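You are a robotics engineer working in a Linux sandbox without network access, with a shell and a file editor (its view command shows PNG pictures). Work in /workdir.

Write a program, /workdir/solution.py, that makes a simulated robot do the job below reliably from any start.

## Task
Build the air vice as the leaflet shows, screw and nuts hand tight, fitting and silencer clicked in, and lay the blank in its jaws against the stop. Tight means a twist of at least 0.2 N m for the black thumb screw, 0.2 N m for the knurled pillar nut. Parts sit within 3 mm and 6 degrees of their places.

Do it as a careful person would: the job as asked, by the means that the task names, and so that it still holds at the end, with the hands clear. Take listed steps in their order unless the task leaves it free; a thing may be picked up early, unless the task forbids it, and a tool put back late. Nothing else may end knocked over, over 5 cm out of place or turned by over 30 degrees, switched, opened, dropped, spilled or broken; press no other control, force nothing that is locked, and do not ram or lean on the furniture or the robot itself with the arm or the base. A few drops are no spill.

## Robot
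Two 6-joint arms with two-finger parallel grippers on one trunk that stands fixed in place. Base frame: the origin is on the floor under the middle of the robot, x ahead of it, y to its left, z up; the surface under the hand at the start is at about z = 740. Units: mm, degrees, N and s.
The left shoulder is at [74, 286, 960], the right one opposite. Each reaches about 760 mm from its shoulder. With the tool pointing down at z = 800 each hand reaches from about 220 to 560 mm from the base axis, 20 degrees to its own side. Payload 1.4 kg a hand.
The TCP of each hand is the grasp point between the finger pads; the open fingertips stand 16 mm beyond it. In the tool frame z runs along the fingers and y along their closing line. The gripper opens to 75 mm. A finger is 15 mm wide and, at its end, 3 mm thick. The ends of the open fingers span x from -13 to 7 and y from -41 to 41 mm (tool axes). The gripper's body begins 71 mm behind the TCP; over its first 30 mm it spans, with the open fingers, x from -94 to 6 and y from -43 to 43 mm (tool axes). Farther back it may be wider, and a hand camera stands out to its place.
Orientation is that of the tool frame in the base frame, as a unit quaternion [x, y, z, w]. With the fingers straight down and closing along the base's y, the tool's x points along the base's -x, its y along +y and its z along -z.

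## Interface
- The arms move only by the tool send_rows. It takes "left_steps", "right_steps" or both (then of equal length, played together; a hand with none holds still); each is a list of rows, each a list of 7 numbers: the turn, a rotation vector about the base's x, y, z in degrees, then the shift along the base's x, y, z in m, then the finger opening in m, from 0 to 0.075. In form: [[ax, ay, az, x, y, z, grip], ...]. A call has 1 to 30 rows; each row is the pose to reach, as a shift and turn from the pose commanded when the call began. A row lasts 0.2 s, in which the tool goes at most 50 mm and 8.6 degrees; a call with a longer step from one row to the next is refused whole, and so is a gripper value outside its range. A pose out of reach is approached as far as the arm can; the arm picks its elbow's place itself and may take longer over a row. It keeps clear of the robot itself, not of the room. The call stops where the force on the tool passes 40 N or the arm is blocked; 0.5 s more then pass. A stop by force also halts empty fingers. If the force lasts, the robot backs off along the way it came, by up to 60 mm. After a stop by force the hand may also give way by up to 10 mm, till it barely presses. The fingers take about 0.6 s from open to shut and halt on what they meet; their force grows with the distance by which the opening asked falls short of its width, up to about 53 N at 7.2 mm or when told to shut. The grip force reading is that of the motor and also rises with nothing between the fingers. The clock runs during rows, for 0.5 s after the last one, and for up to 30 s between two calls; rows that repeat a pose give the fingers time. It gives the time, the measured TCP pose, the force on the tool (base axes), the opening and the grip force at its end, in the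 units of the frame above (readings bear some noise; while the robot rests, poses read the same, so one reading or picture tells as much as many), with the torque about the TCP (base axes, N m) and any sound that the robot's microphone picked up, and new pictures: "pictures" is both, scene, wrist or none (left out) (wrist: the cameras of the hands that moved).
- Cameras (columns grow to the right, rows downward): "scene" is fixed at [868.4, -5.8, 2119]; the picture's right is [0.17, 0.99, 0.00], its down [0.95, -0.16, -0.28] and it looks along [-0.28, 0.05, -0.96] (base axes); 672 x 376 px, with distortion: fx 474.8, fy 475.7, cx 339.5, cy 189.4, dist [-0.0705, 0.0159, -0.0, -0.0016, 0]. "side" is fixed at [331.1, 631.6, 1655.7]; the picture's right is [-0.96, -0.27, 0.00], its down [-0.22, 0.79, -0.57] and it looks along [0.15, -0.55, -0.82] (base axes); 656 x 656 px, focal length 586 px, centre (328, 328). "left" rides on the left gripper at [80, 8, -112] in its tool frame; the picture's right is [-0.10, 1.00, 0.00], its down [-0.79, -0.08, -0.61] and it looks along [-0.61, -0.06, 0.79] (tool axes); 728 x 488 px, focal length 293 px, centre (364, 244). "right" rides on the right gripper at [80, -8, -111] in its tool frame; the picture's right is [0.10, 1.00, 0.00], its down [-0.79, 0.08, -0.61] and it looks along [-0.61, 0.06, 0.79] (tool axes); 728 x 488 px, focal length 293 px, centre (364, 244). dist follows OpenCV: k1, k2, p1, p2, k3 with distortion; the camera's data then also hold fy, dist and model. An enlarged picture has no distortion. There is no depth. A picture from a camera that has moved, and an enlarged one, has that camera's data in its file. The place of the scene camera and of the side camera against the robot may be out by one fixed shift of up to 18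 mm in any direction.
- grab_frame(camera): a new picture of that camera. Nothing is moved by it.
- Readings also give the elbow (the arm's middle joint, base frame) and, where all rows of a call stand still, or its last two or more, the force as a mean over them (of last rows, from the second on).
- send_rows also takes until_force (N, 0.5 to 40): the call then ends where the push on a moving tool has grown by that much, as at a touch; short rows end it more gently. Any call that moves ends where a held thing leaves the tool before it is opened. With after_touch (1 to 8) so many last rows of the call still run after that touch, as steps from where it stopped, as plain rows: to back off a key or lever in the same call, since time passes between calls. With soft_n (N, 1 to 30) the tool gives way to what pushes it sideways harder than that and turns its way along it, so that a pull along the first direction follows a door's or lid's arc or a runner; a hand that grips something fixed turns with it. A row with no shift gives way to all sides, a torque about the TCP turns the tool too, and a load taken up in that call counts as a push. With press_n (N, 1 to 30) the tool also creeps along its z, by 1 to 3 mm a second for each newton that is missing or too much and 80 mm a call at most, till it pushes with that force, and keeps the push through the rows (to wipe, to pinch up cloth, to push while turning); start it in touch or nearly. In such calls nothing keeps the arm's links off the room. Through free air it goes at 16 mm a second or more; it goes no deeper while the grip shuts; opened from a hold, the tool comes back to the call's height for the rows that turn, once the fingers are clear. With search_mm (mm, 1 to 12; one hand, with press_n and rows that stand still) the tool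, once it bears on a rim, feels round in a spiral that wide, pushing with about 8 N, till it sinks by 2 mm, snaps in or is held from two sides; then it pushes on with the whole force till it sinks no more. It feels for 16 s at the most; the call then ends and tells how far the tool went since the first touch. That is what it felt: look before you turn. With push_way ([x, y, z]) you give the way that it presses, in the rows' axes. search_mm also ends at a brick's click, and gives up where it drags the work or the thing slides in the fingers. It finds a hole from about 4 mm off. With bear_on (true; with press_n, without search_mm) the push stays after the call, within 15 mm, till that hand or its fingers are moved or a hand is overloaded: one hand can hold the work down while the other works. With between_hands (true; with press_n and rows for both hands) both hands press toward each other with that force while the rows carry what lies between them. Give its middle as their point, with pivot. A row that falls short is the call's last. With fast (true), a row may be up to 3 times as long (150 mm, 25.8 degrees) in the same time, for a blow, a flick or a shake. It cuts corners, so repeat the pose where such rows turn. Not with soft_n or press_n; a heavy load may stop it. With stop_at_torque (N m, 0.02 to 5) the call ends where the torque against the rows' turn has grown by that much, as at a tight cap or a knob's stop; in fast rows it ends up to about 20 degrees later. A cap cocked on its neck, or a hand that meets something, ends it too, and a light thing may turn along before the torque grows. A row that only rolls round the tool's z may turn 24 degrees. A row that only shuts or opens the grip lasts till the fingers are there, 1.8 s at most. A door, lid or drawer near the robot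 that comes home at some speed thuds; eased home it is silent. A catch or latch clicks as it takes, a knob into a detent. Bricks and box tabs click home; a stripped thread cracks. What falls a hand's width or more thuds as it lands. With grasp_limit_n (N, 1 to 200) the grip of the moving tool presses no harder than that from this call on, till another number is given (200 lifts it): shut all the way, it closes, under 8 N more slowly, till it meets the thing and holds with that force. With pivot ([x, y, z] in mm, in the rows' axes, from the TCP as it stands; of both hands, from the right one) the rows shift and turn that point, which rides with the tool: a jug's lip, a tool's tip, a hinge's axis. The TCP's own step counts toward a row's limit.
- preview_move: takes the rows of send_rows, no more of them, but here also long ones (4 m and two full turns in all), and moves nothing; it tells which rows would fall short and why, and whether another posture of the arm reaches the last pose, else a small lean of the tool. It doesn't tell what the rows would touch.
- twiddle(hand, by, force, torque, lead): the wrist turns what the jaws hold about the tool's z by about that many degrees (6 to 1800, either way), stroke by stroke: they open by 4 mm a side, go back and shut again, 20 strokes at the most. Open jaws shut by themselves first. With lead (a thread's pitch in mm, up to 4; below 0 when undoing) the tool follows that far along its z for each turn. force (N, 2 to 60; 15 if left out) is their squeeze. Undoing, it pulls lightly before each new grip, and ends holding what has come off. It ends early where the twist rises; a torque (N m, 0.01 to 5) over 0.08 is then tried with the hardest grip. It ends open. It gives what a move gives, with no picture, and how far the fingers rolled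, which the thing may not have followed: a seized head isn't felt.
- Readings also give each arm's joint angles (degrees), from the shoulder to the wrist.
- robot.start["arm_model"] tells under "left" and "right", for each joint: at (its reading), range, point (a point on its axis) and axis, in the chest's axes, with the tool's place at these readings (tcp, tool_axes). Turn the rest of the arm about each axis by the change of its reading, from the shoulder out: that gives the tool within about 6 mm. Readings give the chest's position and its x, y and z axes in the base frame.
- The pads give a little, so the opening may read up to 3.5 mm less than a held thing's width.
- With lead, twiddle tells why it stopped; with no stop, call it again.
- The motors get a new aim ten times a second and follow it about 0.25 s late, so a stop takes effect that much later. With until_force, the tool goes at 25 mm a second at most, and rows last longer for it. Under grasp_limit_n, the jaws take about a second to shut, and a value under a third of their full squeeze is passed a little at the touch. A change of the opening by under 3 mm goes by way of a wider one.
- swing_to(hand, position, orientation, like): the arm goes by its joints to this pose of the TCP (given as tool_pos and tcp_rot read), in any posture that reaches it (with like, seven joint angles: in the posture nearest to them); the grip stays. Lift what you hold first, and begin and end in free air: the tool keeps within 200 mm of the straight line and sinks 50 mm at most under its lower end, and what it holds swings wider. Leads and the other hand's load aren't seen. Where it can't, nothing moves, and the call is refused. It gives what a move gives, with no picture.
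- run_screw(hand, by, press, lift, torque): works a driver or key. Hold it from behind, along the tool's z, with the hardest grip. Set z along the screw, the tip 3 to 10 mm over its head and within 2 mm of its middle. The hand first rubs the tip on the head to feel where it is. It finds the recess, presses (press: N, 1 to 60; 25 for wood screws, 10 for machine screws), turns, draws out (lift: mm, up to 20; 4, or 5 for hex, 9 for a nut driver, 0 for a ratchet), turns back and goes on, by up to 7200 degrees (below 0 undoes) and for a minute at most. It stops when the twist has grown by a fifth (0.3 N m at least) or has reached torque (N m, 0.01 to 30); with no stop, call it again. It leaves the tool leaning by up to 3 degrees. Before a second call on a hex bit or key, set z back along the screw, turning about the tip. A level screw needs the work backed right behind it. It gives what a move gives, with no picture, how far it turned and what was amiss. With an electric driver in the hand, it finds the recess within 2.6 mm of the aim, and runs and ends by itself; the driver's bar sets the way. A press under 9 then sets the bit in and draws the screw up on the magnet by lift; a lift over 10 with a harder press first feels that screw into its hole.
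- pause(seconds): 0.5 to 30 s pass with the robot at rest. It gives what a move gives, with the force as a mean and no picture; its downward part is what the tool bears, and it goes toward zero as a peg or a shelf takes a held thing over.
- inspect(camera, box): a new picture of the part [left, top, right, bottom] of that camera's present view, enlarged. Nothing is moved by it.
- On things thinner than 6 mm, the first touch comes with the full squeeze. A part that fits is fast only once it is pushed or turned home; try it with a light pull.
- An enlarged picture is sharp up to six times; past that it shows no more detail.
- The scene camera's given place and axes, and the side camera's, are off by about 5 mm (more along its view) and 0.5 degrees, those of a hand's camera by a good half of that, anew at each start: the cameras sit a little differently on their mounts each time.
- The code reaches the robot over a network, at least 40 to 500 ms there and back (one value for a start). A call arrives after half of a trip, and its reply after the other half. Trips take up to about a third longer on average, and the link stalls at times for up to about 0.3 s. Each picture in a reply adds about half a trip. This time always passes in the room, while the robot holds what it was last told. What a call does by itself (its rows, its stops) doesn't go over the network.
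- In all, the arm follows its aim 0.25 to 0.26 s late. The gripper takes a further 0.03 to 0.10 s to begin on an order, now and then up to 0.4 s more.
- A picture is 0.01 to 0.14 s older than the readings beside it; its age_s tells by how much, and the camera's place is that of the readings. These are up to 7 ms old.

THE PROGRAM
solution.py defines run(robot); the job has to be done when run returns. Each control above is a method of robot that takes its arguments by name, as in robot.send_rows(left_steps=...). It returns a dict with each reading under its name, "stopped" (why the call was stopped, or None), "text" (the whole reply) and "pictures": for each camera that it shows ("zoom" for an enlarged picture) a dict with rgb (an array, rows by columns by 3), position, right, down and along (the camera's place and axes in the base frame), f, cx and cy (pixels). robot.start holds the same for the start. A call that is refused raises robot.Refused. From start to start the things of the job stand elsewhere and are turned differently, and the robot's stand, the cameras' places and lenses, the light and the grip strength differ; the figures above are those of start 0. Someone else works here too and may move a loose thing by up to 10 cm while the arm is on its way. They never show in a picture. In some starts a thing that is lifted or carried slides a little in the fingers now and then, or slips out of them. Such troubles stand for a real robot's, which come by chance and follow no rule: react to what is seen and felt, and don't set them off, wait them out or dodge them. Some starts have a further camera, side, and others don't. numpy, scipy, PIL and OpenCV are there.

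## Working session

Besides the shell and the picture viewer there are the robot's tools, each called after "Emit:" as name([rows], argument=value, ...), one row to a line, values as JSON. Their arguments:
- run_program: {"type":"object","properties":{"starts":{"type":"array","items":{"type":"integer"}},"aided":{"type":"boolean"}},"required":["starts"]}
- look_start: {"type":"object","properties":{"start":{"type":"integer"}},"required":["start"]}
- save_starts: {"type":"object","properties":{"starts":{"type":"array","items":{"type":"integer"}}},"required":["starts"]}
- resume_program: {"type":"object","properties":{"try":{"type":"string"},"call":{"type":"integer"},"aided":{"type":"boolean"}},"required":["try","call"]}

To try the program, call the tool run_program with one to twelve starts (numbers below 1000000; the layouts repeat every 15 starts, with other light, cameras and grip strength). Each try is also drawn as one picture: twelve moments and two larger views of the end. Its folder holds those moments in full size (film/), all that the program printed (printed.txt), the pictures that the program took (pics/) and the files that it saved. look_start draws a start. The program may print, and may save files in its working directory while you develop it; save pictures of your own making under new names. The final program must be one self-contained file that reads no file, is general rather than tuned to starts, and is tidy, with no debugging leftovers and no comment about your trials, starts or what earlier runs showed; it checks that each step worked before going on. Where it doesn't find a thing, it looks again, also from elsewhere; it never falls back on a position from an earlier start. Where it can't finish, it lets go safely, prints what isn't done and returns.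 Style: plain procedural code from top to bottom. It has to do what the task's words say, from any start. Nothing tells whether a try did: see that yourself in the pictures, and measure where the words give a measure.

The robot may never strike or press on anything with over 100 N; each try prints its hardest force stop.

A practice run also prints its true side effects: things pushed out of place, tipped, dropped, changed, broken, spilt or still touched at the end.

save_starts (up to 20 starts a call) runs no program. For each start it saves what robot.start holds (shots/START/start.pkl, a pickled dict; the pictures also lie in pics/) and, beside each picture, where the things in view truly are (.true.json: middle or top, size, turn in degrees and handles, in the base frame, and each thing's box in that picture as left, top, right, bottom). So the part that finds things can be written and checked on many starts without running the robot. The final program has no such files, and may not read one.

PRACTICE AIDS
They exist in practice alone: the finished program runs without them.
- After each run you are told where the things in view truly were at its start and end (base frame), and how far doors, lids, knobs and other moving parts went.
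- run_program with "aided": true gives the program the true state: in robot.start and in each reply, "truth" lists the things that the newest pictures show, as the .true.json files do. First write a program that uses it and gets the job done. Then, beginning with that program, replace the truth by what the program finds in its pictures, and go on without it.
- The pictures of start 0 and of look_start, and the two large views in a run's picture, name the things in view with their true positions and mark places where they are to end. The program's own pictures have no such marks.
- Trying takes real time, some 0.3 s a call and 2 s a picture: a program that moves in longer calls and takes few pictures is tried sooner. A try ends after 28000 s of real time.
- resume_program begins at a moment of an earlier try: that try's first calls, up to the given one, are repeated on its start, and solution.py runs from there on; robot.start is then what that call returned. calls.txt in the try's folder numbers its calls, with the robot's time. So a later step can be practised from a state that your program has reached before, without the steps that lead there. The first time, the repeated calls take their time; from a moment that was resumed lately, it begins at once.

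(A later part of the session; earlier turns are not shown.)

```bash
cd /workdir/dev && cat s1_geom.py s2_shapes.py
```

```text
"""Builds the air vice of the leaflet and lays the blank in its jaws.

Lengths are in mm. Poses are 4 x 4 matrices. A small motion ("twist") is a shift followed by a
rotation vector in radians, about a given pivot.
"""
import itertools
from types import SimpleNamespace

import cv2
import numpy as np
from scipy.spatial import ConvexHull
from scipy.spatial.transform import Rotation

TABLE = 740.0
UP = np.array([0.0, 0.0, 1.0])
DOWN = np.diag([-1.0, 1.0, -1.0])


# ---------------------------------------------------------------- poses

def rot(vector):
    return cv2.Rodrigues(np.asarray(vector, float))[0]


def rotvec(R):
    return Rotation.from_matrix(R).as_rotvec()


def rx(degrees):
    return rot([np.radians(degrees), 0, 0])


def ry(degrees):
    return rot([0, np.radians(degrees), 0])


def rz(degrees):
    return rot([0, 0, np.radians(degrees)])


def pose(R=None, p=(0, 0, 0)):
    T = np.eye(4)
    if R is not None:
        T[:3, :3] = R
    T[:3, 3] = p
    return T


def inv(T):
    return pose(T[:3, :3].T, -T[:3, :3].T @ T[:3, 3])


def apply(T, points):
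    return np.asarray(points, float) @ T[:3, :3].T + T[:3, 3]


def shifted(T, by):
    return pose(T[:3, :3], T[:3, 3] + by)


def about(R, pivot):
    return pose(R, pivot - R @ pivot)


def twist_pose(twist, pivot):
    return shifted(about(rot(twist[3:]), pivot), twist[:3])


def pose_twist(X, pivot):
    return np.r_[apply(X, pivot) - pivot, rotvec(X[:3, :3])]


def unit(v):
    return v / (np.linalg.norm(v, axis=-1, keepdims=True) + 1e-12)


def wrap(degrees):
    return (degrees + 180) % 360 - 180


def lean(T):
    """Degrees between a pose's z and the vertical."""
    return np.degrees(np.arccos(np.clip(T[2, 2], -1, 1)))


def heading(T):
    return np.degrees(np.arctan2(T[1, 0], T[0, 0]))


def turn_onto(a, b):
    """The least rotation that takes direction a to direction b."""
    axis = np.cross(a, b)
    return rot(unit(axis) * np.arctan2(np.linalg.norm(axis), np.dot(a, b)))


def spread(mm, degrees, R=np.eye(3)):
    """Covariance of a twist, from standard deviations along and about the axes of R."""
    C = np.zeros((6, 6))
    C[:3, :3] = R @ np.diag(np.square(np.broadcast_to(mm, 3))) @ R.T
    C[3:, 3:] = R @ np.diag(np.square(np.radians(np.broadcast_to(degrees, 3)))) @ R.T
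    return C


def lever(by):
    """Carries a twist over to a pivot that lies `by` farther on."""
    A = np.eye(6)
    A[:3, 3:] = np.cross(by, np.eye(3))
    return A


# ---------------------------------------------------------------- shapes

def hull_planes(points):
    """The outward planes of a convex piece, padded to a fixed number."""
    planes = np.unique(ConvexHull(points).equations.round(4), axis=0)
    return planes[np.arange(14) % len(planes)]


def line_points(a, b, step):
    a, b = np.asarray(a, float), np.asarray(b, float)
    count = int(np.linalg.norm(b - a) / step + 1.37)
    return a + np.outer((np.arange(count) + 0.5) / count, b - a), np.tile(unit(b - a), (count, 1))


def ring_points(F, radius, z, count):
    a = (np.arange(count) + 0.5) * 2 * np.pi / count
    points = np.c_[radius * np.cos(a), radius * np.sin(a), np.full(count, z)]
    return apply(F, points), np.c_[-np.sin(a), np.cos(a), 0 * a] @ F[:3, :3].T


def box_creases(boxes, step):
    """Points and directions along the sharp edges of a union of boxes."""
    found = []
    for box, axis, i, j in itertools.product(boxes, range(3), (0, 1), (0, 1)):
        u, v = (axis + 1) % 3, (axis + 2) % 3
        ends = np.zeros((2, 3))
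        ends[:, axis], ends[:, u], ends[:, v] = box[axis], box[u, i], box[v, j]
        points, directions = line_points(*ends, step)
        filled = 0
        for su, sv in itertools.product((-0.02, 0.02), repeat=2):
            probe = (points + su * np.eye(3)[u] + sv * np.eye(3)[v])[:, None]
            filled += ((probe > boxes[:, :, 0]) & (probe < boxes[:, :, 1])).all(2).any(1)
        found.append((points[filled % 2 == 1], directions[filled % 2 == 1]))
    return found


def shape(boxes=(), lathes=(), holes=(), lines=(), lumps=(), step=0.7):
    """A model for seeing a thing and for keeping clear of it.

    boxes: (x0, x1, y0, y1, z0, z1); lathes: (frame, [(radius, z), ...]); holes: rims as
    (x, y, z, radius); lines: pairs of points; lumps: convex point sets that show no edges.
    """
    boxes = np.array(boxes, float).reshape(-1, 3, 2)
    edges = box_creases(boxes, step) + [line_points(a, b, step) for a, b in lines]
    pieces = [np.array(list(itertools.product(*box))) for box in boxes]
    pieces += [np.array(lump, float) for lump in lumps]
    cones = []
    for F, profile in lathes:
        edges += [ring_points(F, r, z, int(r * 9 + 4.37)) for r, z in profile]
        for (r0, z0), (r1, z1) in zip(profile, profile[1:]):
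            if z1 > z0:
                pieces.append(np.vstack([ring_points(F, r0, z0, 12)[0], ring_points(F, r1, z1, 12)[0]]))
            if z1 > z0 + 2:
                cones.append((F, r0, z0, r1, z1))
    edges += [ring_points(pose(p=(x, y, 0)), r, z, int(r * 9 + 4.37)) for x, y, z, r in holes]
    edges.append((np.zeros((0, 3)), np.zeros((0, 3))))
    corners = np.vstack(pieces)
    middle = (corners.min(0) + corners.max(0)) / 2
    return dict(points=np.vstack([e[0] for e in edges]), directions=np.vstack([e[1] for e in edges]),
                gaps=np.concatenate([np.full(len(e[0]), step if np.ptp(e[1], axis=0).max() < 0.1 else 0.7)
                                     for e in edges if len(e[0])] + [[]]),
                cones=cones, pieces=pieces, planes=np.array([hull_planes(p) for p in pieces]),
                centres=np.array([p.mean(0) for p in pieces]),
                radii=np.array([np.linalg.norm(p - p.mean(0), axis=1).max() for p in pieces]),
                corners=corners, middle=middle, radius=np.linalg.norm(corners - middle, axis=1).max())


def upright(x, y, profile):
    return pose(p=(x, y, 0)), profile


def drum(radius, z0, z1, x=0):
    return np.vstack([ring_points(pose(p=(x, 0, 0)), radius, z, 12)[0] for z in (z0, z1)])


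def block(x0, x1, y0, y1, z0, z1):
    return list(itertools.product((x0, x1), (y0, y1), (z0, z1)))


def t_slot(face, way, half):
    """The boxes around a jaw's T slot, which goes in from x = face."""
    x0, x1, x2 = face, face + way * 4.07, face + way * 9.1
    boxes = [(*sorted((x0, x2)), -half, half, 0, 8.2)]
    for side in (-1, 1):
        boxes.append((*sorted((x0, x1)), *sorted((side * 4.96, side * half)), 8.2, 32))
        boxes.append((*sorted((x1, x2)), *sorted((side * 9.9, side * half)), 8.2, 32))
    return boxes


def finger(side):
    """One finger, with its flat inner face at y = 0 of the tool frame."""
    def section(x0, x1, thickness, z):
        return [(x0, 0, z), (x1, 0, z), (x1, side * thickness, z), (x0, side * thickness, z)]
    tip, waist, root = section(-6, 5.8, 2.7, 16), section(-26.9, 6.6, 7, -11.3), section(-62, 7, 22.6, -50)
    heel = section(-60, 0, 19, -42) + section(-97, 7, 28, -55) + section(-97, 7, 28, -71)
    return shape(lumps=[tip + waist, waist + root, heel],
                 lines=[(tip[0], tip[1]), (tip[1], tip[2]), (tip[2], waist[2]), (waist[2], root[2]), (tip[0], waist[0])])


# Each thing's frame is at the middle of its foot. The base's x runs from the fixed jaw to the cylinder.
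DECK, RAIL, RACK_TOP = 21.6, 27.7, 16.0
PLATE = [(-15.1, -36.5, DECK), (58.3, -36.5, DECK), (58.3, 36.5, DECK), (-15.1, 36.5, DECK)]
RACK_HOLES = [(x, -28, RACK_TOP, 5.5 if x < 0 else 4.2) for x in (-112, -67, -22, 23, 68)]
STEM = upright(0, 0, [(3.1, 0), (3.9, 0.9), (3.9, 8)])
SHAPES = dict(
    base=shape([(-135, 135, -64.9, 64.9, 0, DECK), (-15.8, 135, 36.6, 64.9, DECK, RAIL),
                (-15.8, 135, -64.9, -36.6, DECK, RAIL)],
               [upright(x, y, [(3.7, RAIL), (3.7, 49.5), (2.9, 51)]) for x in (13.1, 92.2) for y in (-52, 52)]
               + [upright(x, y, [(2.9, RAIL), (2.9, 32.8), (1.7, 34.8)]) for x in (-1.9, 28.1) for y in (-52, 52)],
               [(-116, 26, DECK, 5.1), (-116, -26, DECK, 5.1), (-116, 0, DECK, 4.2), (-54.7, 37.6, DECK, 5.1)],
               [(PLATE[i - 1], PLATE[i]) for i in range(4)], step=2),
    rack=shape([(-135, 135, -52, 52, 0, RACK_TOP)],
               [upright(x, 28, [(3.7, RACK_TOP), (3.7, 26.6), (2.5, 28)]) for x in (-112, -58, -4, 50, 113)],
               RACK_HOLES, step=2),
    leaflet=shape(lumps=[block(0, 230, -210, 210, 0, 4) + [(150, -210, 280), (150, 210, 280)]], step=2,
                  lines=[((0, -210, 4), (0, 210, 4)), ((0, -210, 4), (20, -210, 41)), ((0, 210, 4), (20, 210, 41))]),
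    spacer=shape(lathes=[upright(0, 0, [(9, 0), (9, 14)])], holes=[(0, 0, 14, 4.3), (0, 0, 0, 4.3)]),
    dowel=shape(lathes=[upright(0, 0, [(3.5, 0), (5, 1.7), (5, 28.3), (3.5, 30)])]),
    fixed=shape([(-19, 9.9, -38, 38, 0, 32)] + t_slot(19, -1, 38),
                holes=[(-5, y, z, r) for y, r in ((-26, 5.35), (0, 4.25), (26, 5.35)) for z in (0, 32)]),
    screw=shape(lathes=[upright(0, 0, [(2.8, 0), (3.9, 1.5), (3.9, 42), (8, 42), (8, 52), (13.1, 52), (13.1, 66)])]),
    slider=shape([(-10.9, 10.9, -25, 25, 0, 32), (-20, 20, 25, 36, 0, 5.7), (-20, 20, -36, -25, 0, 5.7)]
                 + t_slot(-20, 1, 25) + t_slot(20, -1, 25)),
    keeper=shape([(-24, 24, -18, 18, 0, 10)],
                 holes=[(x, 7, z, r) for x, r in ((-15.1, 3.8), (0, 4.7), (15.1, 3.8)) for z in (0, 10)]),
    cylinder=shape([(-30, 30, -25, 25, 0, 42), (-20, 20, 25, 63, 6, 15.9), (-20, 20, -63, -25, 6, 15.9)],
                   [(pose(ry(-90), (0, 0, 20.3)), [(9.9, 30), (9.9, 31), (3.9, 31), (3.9, 74), (8.2, 74), (8.2, 78)])],
                   [(0, y, z, 4.5) for y in (-52, 52) for z in (6, 15.9)] + [(x, 0, 42, 4.25) for x in (-18, 18)]),
    nut=shape(lathes=[upright(0, 0, [(7.5, 0), (7.5, 23.8), (12.6, 23.8), (12.25, 37)])],
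              holes=[(0, 0, 37, 4.3), (0, 0, 0, 4.3)]),
    soft=shape([(0, 7.6, -28, 28, 0, 40), (7.6, 11.6, -28, 28, 0, 35), (-4.7, 0, -4.4, 4.4, 10.5, 31.8),
                (-9.1, -4.7, -9.3, 9.3, 10.5, 31.8)]),
    guard=shape([(-16.4, 16.4, -25.5, 25.5, 33.6, 36.3), (-16.4, 16.4, 22.7, 25.5, 0, 33.6),
                 (-16.4, 16.4, -25.5, -22.7, 0, 33.6)]),
    silencer=shape(lathes=[STEM, upright(0, 0, [(6.8, 16), (5.2, 30.1), (4, 31.5)])], lumps=[drum(7.8, 8, 16)]),
    fitting=shape(lathes=[STEM, upright(0, 0, [(7, 16), (7, 27)])], holes=[(0, 0, 27, 2.9)], lumps=[drum(7.8, 8, 16)]),
    pin=shape(lathes=[upright(0, 0, [(3.6, 0), (5, 1.6), (5, 51.6), (5, 64.5), (3.8, 66)])]),
    blank=shape([(-32, 32, -28.2, 28.2, 0, 19)]),
    finger=finger(1),
    thumb=finger(-1),
    palm=shape(lumps=[block(-97, 7, -45, 45, -90, -64), drum(33, -250, -90, -44)]),
)
ROUND = ("dowel", "screw", "nut", "spacer", "silencer", "fitting", "pin")
```

```bash
cd /workdir/dev && cat s3_vision.py s4_arm.py
```

```text
# ---------------------------------------------------------------- fitting shapes to pictures

def make_view(picture, correction=np.eye(4)):
    """A picture with its camera's pose in the map."""
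    u, _, vt = np.linalg.svd(np.column_stack([picture["right"], picture["down"], picture["along"]]))
    image = np.ascontiguousarray(picture["rgb"])
    f, cx, cy = picture["f"], picture["cx"] - 0.5, picture["cy"] - 0.5
    if picture.get("dist") is not None:
        lens = np.array([[f, 0, cx], [0, picture.get("fy", f), cy], [0, 0, 1]])
        plain = np.array([[f, 0, cx], [0, f, cy], [0, 0, 1]])
        image = cv2.undistort(image, lens, np.asarray(picture["dist"], float), None, plain)
    read = pose(u @ vt, picture["position"])
    return dict(read=read, T=correction @ read, f=f, c=np.array([cx, cy]), image=image,
                size=np.array(image.shape[1::-1]), cache={})


def project(view, points):
    local = apply(inv(view["T"]), points)
    return local[..., :2] / np.maximum(local[..., 2:], 1) * view["f"] + view["c"], local[..., 2]


def sight(view, pixel):
    return unit(view["T"][:3, :3] @ np.r_[(pixel - view["c"]) / view["f"], 1])


def on_level(view, pixel, z):
    ray = sight(view, pixel)
    return view["T"][:3, 3] + ray * (z - view["T"][2, 3]) / min(ray[2], -0.02)


def middle(thing):
    return apply(thing["T"], SHAPES[thing["kind"]]["middle"])


def halved(view, level):
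    """The picture, halved so many times."""
    if level == 0:
        return view["image"]
    if level not in view["cache"]:
        view["cache"][level] = cv2.pyrDown(halved(view, level - 1).astype(np.float32))
    return view["cache"][level]


def outline(thing, eye):
    """A thing's sharp edges and its round flanks as seen from eye: points, directions, spacing."""
    model = SHAPES[thing["kind"]]
    points, directions = [model["points"]], [model["directions"]]
    eye = apply(inv(thing["T"]), eye)
    for F, r0, z0, r1, z1 in model["cones"]:
        x, y, z = (eye - F[:3, 3]) @ F[:3, :3]
        cosine = (r0 + (r1 - r0) * (z - z0) / (z1 - z0)) / (np.hypot(x, y) + 1e-6)
        for side in (-1, 1) if abs(cosine) < 0.9 else ():
            a = np.arctan2(y, x) + side * np.arccos(cosine)
            ends = apply(F, [[r * np.cos(a), r * np.sin(a), h] for r, h in ((r0, z0), (r1, z1))])
            flank, along = line_points(*ends, 0.7)
            points.append(flank)
            directions.append(along)
    points = np.vstack(points)
    gaps = np.r_[model["gaps"], np.full(len(points) - len(model["gaps"]), 0.7)]
    return apply(thing["T"], points), np.vstack(directions) @ thing["T"][:3, :3].T, gaps


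def hidden(points, eye, solids):
    """Which points the solids hide from eye."""
    covered = np.zeros(len(points), bool)
    length = np.linalg.norm(points - eye, axis=1)
    rays = (points - eye) / length[:, None]
    for solid in solids:
        model, grown = SHAPES[solid["kind"]], solid.get("grown", -0.05)
        to = middle(solid) - eye
        near = np.flatnonzero((to @ to - (rays @ to) ** 2 < (model["radius"] + 3) ** 2) & ~covered)
        if not len(near):
            continue
        start, ways = apply(inv(solid["T"]), eye), rays[near] @ solid["T"][:3, :3]
        to = model["centres"] - start
        i, k = np.nonzero((to * to).sum(1) - (ways @ to.T) ** 2 < (model["radii"] + 2) ** 2)
        outside = (model["planes"][..., :3] @ start + model["planes"][..., 3] - grown)[k]
        slope = np.einsum("npc,nc->np", model["planes"][k, :, :3], ways[i])
        cut = -outside / np.where(np.abs(slope) < 1e-9, 1e-9, slope)
        enter = np.where(slope <= -1e-9, cut, 0).max(1, initial=0)
        leave = np.where(slope > -1e-9, cut, 1e9).min(1, initial=1e9)
        covered[near[i[enter < np.minimum(leave, length[near[i]])]]] = True
    return covered


def visible_edges(view, things, blockers, pixels=4.0, most=500):
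    """Edge points of the things that the view should show: points, directions, the things' doubts."""
    eye = view["T"][:3, 3]
    parts = [outline(thing, eye) for thing in things]
    points, directions, gaps = (np.concatenate(column) for column in zip(*parts))
    doubts = np.concatenate([np.full(len(p[0]), t.get("doubt", 0) if len(things) > 1 else 0)
                             for p, t in zip(parts, things)])
    at, depth = project(view, points)
    share = np.linalg.norm(project(view, points + directions * gaps[:, None])[0] - at, axis=1) / pixels
    share = np.minimum(share, 1) * ((depth > 20) & (at > 3).all(1) & (at < view["size"] - 4).all(1))
    share *= min(1, 2 * most / (share.sum() + 1e-9))
    keep = np.flatnonzero(np.arange(len(share)) * 0.618034 % 1 < share)
    keep = keep[~hidden(points[keep], eye, list(things) + list(blockers))]
    return points[keep], directions[keep], doubts[keep]


def edge_normals(view, points, directions):
    at = project(view, points)[0]
    along = unit(project(view, points + 0.05 * directions)[0] - at)
    return at, along[:, ::-1] * [-1, 1]


def edges_across(view, at, normals, reach):
    """For each pixel, the offsets and strengths (0 to 1) of the sharp steps along its normal."""
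    level = int(np.clip(np.log2(reach / 5), 0, 3))
    scale = 2 ** level
    steps = np.arange(-int(reach / scale) - 5, int(reach / scale) + 6)
    grid = at[:, None] / scale + steps[:, None] * normals[:, None]
    image = halved(view, level)
    rows = [cv2.remap(image, (grid + side * (normals[:, ::-1] * [1, -1])[:, None]).astype(np.float32), None,
                      cv2.INTER_LINEAR, borderMode=cv2.BORDER_REPLICATE).astype(np.float32)
            for side in (-1.8, -0.6, 0.6, 1.8)]
    kernel = np.array([[0.10, 0.08, -0.25, -0.55, 0, 0.55, 0.25, -0.08, -0.10]], np.float32)
    step = np.linalg.norm(cv2.filter2D(sum(rows) / 4, -1, kernel), axis=2)[:, 3:-3]
    slant = np.linalg.norm(cv2.blur(rows[3] + rows[2] - rows[1] - rows[0], (3, 1)), axis=2)[:, 4:-4] / 4
    before, here, after = step[:, :-2], step[:, 1:-1], step[:, 2:]
    peak = (here > before) & (here >= after)
    offsets = steps[4:-4] + np.where(peak, (after - before) / (2 * (2 * here - before - after) + 1e-6), 0)
    grain = view_grain(view) / scale ** 0.7 + 0.8
    power = (here / (grain + 1.2 * slant)) ** 3
    strength = peak * power / (1 + power) * (here > 0.3 * cv2.dilate(here, np.ones((1, 9), np.uint8)))
    return offsets * scale, strength * (0.7 + 0.3 * here / (here + 6 * grain))


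def view_grain(view):
    if "grain" not in view["cache"]:
        rows = view["image"][::6].astype(np.float32)
        view["cache"]["grain"] = 0.9 * np.median(np.linalg.norm(rows[:, 2:] - rows[:, :-2], axis=2))
    return view["cache"]["grain"]


def moved(things, X):
    return [dict(thing, T=X @ thing["T"]) for thing in things]


def fit(things, views, blockers, prior, pivot, reach, start=np.eye(4), most=500):
    """Finds the motion X of the things, taken as one body, that lays their edges on the pictures'.

    prior is X's covariance about pivot, reach how far off (mm) start may be. Gives X, what the
    pictures alone know of it, the share of the edges that were found and their number.
    """
    X, stiffness = start, np.linalg.inv(prior)
    scales = [view["f"] / np.linalg.norm(apply(X, pivot) - view["T"][:3, 3]) for view in views]
    stages = int(np.clip(np.ceil(np.log2(reach * max(scales) / 2)), 1, 5))
    for stage in range(stages + 1):
        if stage in (0, stages - 1):
            seen = [visible_edges(view, moved(things, X), blockers, most=most) for view in views]
            seen_at = X
        data = []
        for view, scale, (points, directions, doubts) in zip(views, scales, seen):
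            if len(points) > 3:
                since = X @ inv(seen_at)
                width = 2.0 if stage == stages else max(reach * scale / 2 ** stage, 2.5)
                at, normals = edge_normals(view, apply(since, points), directions @ since[:3, :3].T)
                slack = doubts * view["f"] / project(view, points)[1]
                data.append((view, apply(inv(seen_at), points), at, normals, np.hypot(width / 2, slack), slack,
                             *edges_across(view, at, normals, width + min(2 * slack.max(), 5))))
        for _ in range(4):
            known, pull, found, count = np.zeros((6, 6)), np.zeros(6), 0.0, 0
            for view, points, at, normals, width, slack, offsets, strength in data:
                points = apply(X, points)
                now, depth = project(view, points)
                miss = offsets - ((now - at) * normals).sum(1)[:, None]
                weights = strength * np.exp(-0.5 * (miss / width[:, None]) ** 2)
                total = weights.sum(1)
                error = (weights ** 2 * miss).sum(1) / ((weights ** 2).sum(1) + 1e-12)
                push = np.c_[normals * view["f"], -((now - view["c"]) * normals).sum(1)] / depth[:, None]
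                push = push @ view["T"][:3, :3].T
                J = np.c_[push, np.cross(points - apply(X, pivot), push)]
                trust = total ** 2 / (total ** 2 + 0.08) / (0.6 * width ** 3 + 12 * slack ** 2)
                known += J.T @ (J * trust[:, None])
                pull += J.T @ (trust * error)
                found += np.minimum(weights.max(1) * 1.4, 1).sum()
                count += len(points)
            twist = np.linalg.solve(known + stiffness, pull - stiffness @ pose_twist(X, pivot))
            X = twist_pose(twist, apply(X, pivot)) @ X
    twist = pose_twist(X, pivot)
    odd = max(twist @ stiffness @ twist - 16, 0)
    return dict(X=X, known=known, support=found / max(count, 1) - 0.006 * odd, count=count)


def edge_maps(view, level):
    """Eight maps (0 to 255) of how clearly an edge of each direction runs close by each pixel."""
    if ("edges", level) not in view["cache"]:
        image = halved(view, level).astype(np.float32)
        image = cv2.GaussianBlur(image, (0, 0), 0.7) - 0.9 * cv2.GaussianBlur(image, (0, 0), 2.2)
        gx, gy = cv2.Sobel(image, -1, 1, 0), cv2.Sobel(image, -1, 0, 1)
        xx, yy, xy = (cv2.transform(g, np.ones((1, 3))) for g in (gx * gx, gy * gy, gx * gy))
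        energy = np.hypot(xx - yy, 2 * xy) + 1e-6
        clear = energy / (energy + (3.2 * view_grain(view) / 1.6 ** level + 7) ** 2)
        clear *= energy > 0.25 * cv2.dilate(energy, np.ones((5, 5), np.uint8))
        cosine, sine = (xx - yy) / energy, 2 * xy / energy
        maps = []
        for angle in np.arange(8) * np.pi / 4:
            match = np.clip((cosine * float(np.cos(angle)) + sine * float(np.sin(angle)) - 0.55) * 3, 0, 1)
            near = cv2.GaussianBlur(cv2.dilate(match * clear, np.ones((3, 3), np.uint8)), (0, 0), 1.0)
            maps.append(np.clip(near - 0.6 * cv2.blur(near, (21, 21)), 0, 1) * 255)
        view["cache"]["edges", level] = np.array(maps, np.uint8)
    return view["cache"]["edges", level]


def edge_scores(view, points, directions, level, reach):
    """How well the edge points match the picture for each shift (in pixels of that level)."""
    stride = len(points) // 200 + 1
    at, normals = edge_normals(view, points[::stride], directions[::stride])
    channels = np.rint(np.arctan2(normals[:, 1], normals[:, 0]) * 8 / np.pi).astype(int) % 8
    maps, total = edge_maps(view, level), np.zeros((2 * reach + 1,) * 2, np.uint16)
    for channel, (u, v) in zip(channels, np.rint(at / 2 ** level - reach).astype(int).tolist()):
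        u0, u1, v0, v1 = max(u, 0), min(u + len(total), maps.shape[2]), max(v, 0), min(v + len(total), maps.shape[1])
        if u0 < u1 and v0 < v1:
            total[v0 - v:v1 - v, u0 - u:u1 - u] += maps[channel, v0:v1, u0:u1]
    return total / (255 * len(at))


def search(things, views, blockers, prior, pivot, tries, level=1):
    """Like fit, where the prior is too wide for it: tries poses from the prior in the first view."""
    view, random = views[0], np.random.default_rng(1)
    points, directions, _ = visible_edges(view, things, blockers, 4.0, 200)
    if len(points) < 8:
        return dict(X=np.eye(4), known=np.zeros((6, 6)), support=0.0, count=0)
    centre = points[np.linalg.norm(points - np.median(points, axis=0), axis=1).argmin()]
    home, depth = project(view, centre)
    H = np.array([project(view, apply(twist_pose(1e-3 * e, pivot), centre))[0] - home for e in np.eye(6)]).T * 1e3
    in_picture = H @ prior @ H.T
    gain = prior @ H.T @ np.linalg.inv(in_picture)
    reach = int(min(3.2 * np.sqrt(np.linalg.eigvalsh(in_picture).max()), 220) / 2 ** level) + 2
    shifts = (np.mgrid[-reach:reach + 1, -reach:reach + 1][::-1].transpose(1, 2, 0)) * 2 ** level
    unlikely = 0.004 * ((shifts @ np.linalg.inv(in_picture)) * shifts).sum(2)
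    guesses = []
    for i in range(tries):
        twist = np.linalg.cholesky(prior) @ random.standard_normal(6) * (i > 0)
        twist -= gain @ H @ twist
        X = twist_pose(twist, pivot)
        scores = edge_scores(view, apply(X, points), directions @ X[:3, :3].T, level, reach) - unlikely
        aim = project(view, apply(X, centre))[0] + shifts.reshape(-1, 2)[scores.argmax()]
        for _ in range(2):
            twist += gain @ (aim - project(view, apply(twist_pose(twist, pivot), centre))[0])
        guesses.append((scores.max(), twist_pose(twist, pivot)))
    guesses.sort(key=lambda guess: -guess[0])
    fits = [fit(things, views, blockers, prior, pivot, 5 * 2 ** level * depth / view["f"], X, 250)
            for _, X in guesses[:1 + tries // 12]]
    best = max(fits, key=lambda f: f["support"] * min(1, f["count"] / (0.6 * len(points))))
    return fit(things, views, blockers, prior, pivot, 3 * depth / view["f"], best["X"])


# ---------------------------------------------------------------- the arms' geometry

LIMITS = np.array([[-125, -60, 20, -85, -80, -115], [125, 112, 165, 85, 80, 115]], float)
FRICTION = np.array([0.45, 1.4, 1.05, 0.95, 0.7, 0.56])  # degrees by which each joint trails its command
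STIFFNESS = np.array([80, 80, 80, 10, 10, 10]) * 1000 * np.radians(1) ** 2  # N mm per square degree
WRIST = np.array([-44.0, 0.0, -166.3])
OFFSET, UPPER_ARM, FOREARM, CROOK, WRIST_LINK = 20.0, 264.0, 252.24, 13.76, 74.0
SPAN, OPEN = 514.0, 75.0


def tool_pose(arm, angles):
    """The tool's pose at these joint angles, and its twist for a degree of each joint."""
    links = ((0, 0, 0), (OFFSET, 0, 0), (0, 0, UPPER_ARM), ry(-CROOK) @ (0, 0, FOREARM), (0, 0, WRIST_LINK), (0, 0, 0))
    T, axes, points = pose(p=arm.shoulder), [], []
    for link, axis, angle in zip(links, (2, 1, 1, 1, 0, 2), np.radians(angles)):
        T = T @ pose(rot(np.eye(3)[axis] * angle), link)
        axes.append(T[:3, axis])
        points.append(T[:3, 3])
    T = T @ pose(p=-WRIST)
    return T, np.radians(np.vstack([np.cross(axes, T[:3, 3] - points).T, np.transpose(axes)]))


def joint_angles(arm, T):
    """The joint angles for one tool pose or a stack of them, and by how much (mm) the arm is too short."""
    R = T[..., :3, :3]
    x, y, z = np.moveaxis(R @ WRIST + T[..., :3, 3] - arm.shoulder, -1, 0)
    swing = np.arctan2(y, x)
    c, s = np.cos(swing)[..., None], np.sin(swing)[..., None]
    outward, sideways = c * R[..., 0, :] + s * R[..., 1, :], c * R[..., 1, :] - s * R[..., 0, :]
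    pitch = np.arctan2(outward[..., 2], R[..., 2, 2]) % (2 * np.pi)
    out, up = np.hypot(x, y) - OFFSET - WRIST_LINK * np.sin(pitch), z - WRIST_LINK * np.cos(pitch)
    span = np.clip(np.hypot(out, up), 20, SPAN)
    elbow = np.arccos((span ** 2 - UPPER_ARM ** 2 - FOREARM ** 2) / (2 * UPPER_ARM * FOREARM))
    shoulder = np.arctan2(out, up) - np.arctan2(FOREARM * np.sin(elbow), UPPER_ARM + FOREARM * np.cos(elbow))
    elbow = elbow + np.radians(CROOK)
    angles = [swing, shoulder, elbow, pitch - shoulder - elbow, -np.arcsin(np.clip(sideways[..., 2], -1, 1)),
              np.arctan2(sideways[..., 0], sideways[..., 1])]
    return np.degrees(np.stack(angles, -1)), np.hypot(out, up) - SPAN


def make_arm(name, side):
    """An arm. Its error, which the hand camera measures, is a shift, six joint offsets and a sag."""
    return SimpleNamespace(
        name=name, side=side, shoulder=np.array([60.0, 300 * side, 960]), camera=None, local=np.eye(4),
        error=np.r_[np.zeros(9), 0.3], doubt=np.diag(np.square([18, 18, 3, 0.8, 0.8, 0.8, 2.2, 1.8, 2.8, 0.3])),
        angles=None, sent=None, grip=OPEN, opening=OPEN, held=None, load=np.zeros(6), parked=False,
        bias=np.array([0, -0.2, -0.2, 0.05, 0, 0]), friction=FRICTION.copy())


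def sag(angles):
    """How much the arm's weight bends each joint, relatively."""
    upper, fore, wrist = np.moveaxis(np.sin(np.radians(np.cumsum(angles[..., 1:4], -1) - (0, CROOK, 0))), -1, 0)
    return np.stack([0 * upper, upper + 0.6 * fore + 0.2 * wrist, 1.5 * fore + 0.45 * wrist, wrist, 0 * upper, 0 * upper], -1)


def hand(arm, angles=None):
    """Where the tool truly is at these joint readings, or at the present ones."""
    angles = arm.angles if angles is None else angles
    return arm.local @ shifted(tool_pose(arm, angles + arm.error[3:9] + arm.error[9] * sag(angles))[0], arm.error[:3])


def readings_for(arm, T):
    """The joint readings that put the tool at a pose or a stack of them, and the room left to the arm's limits."""
    T = pose(p=-arm.error[:3]) @ inv(arm.local) @ T
    angles, short = joint_angles(arm, T)
    angles = angles - arm.error[3:9]
    angles = angles - arm.error[9] * sag(angles)
    room = np.minimum(np.minimum(angles - LIMITS[0], LIMITS[1] - angles).min(-1), -short)
    return np.clip(angles, *LIMITS), room
```

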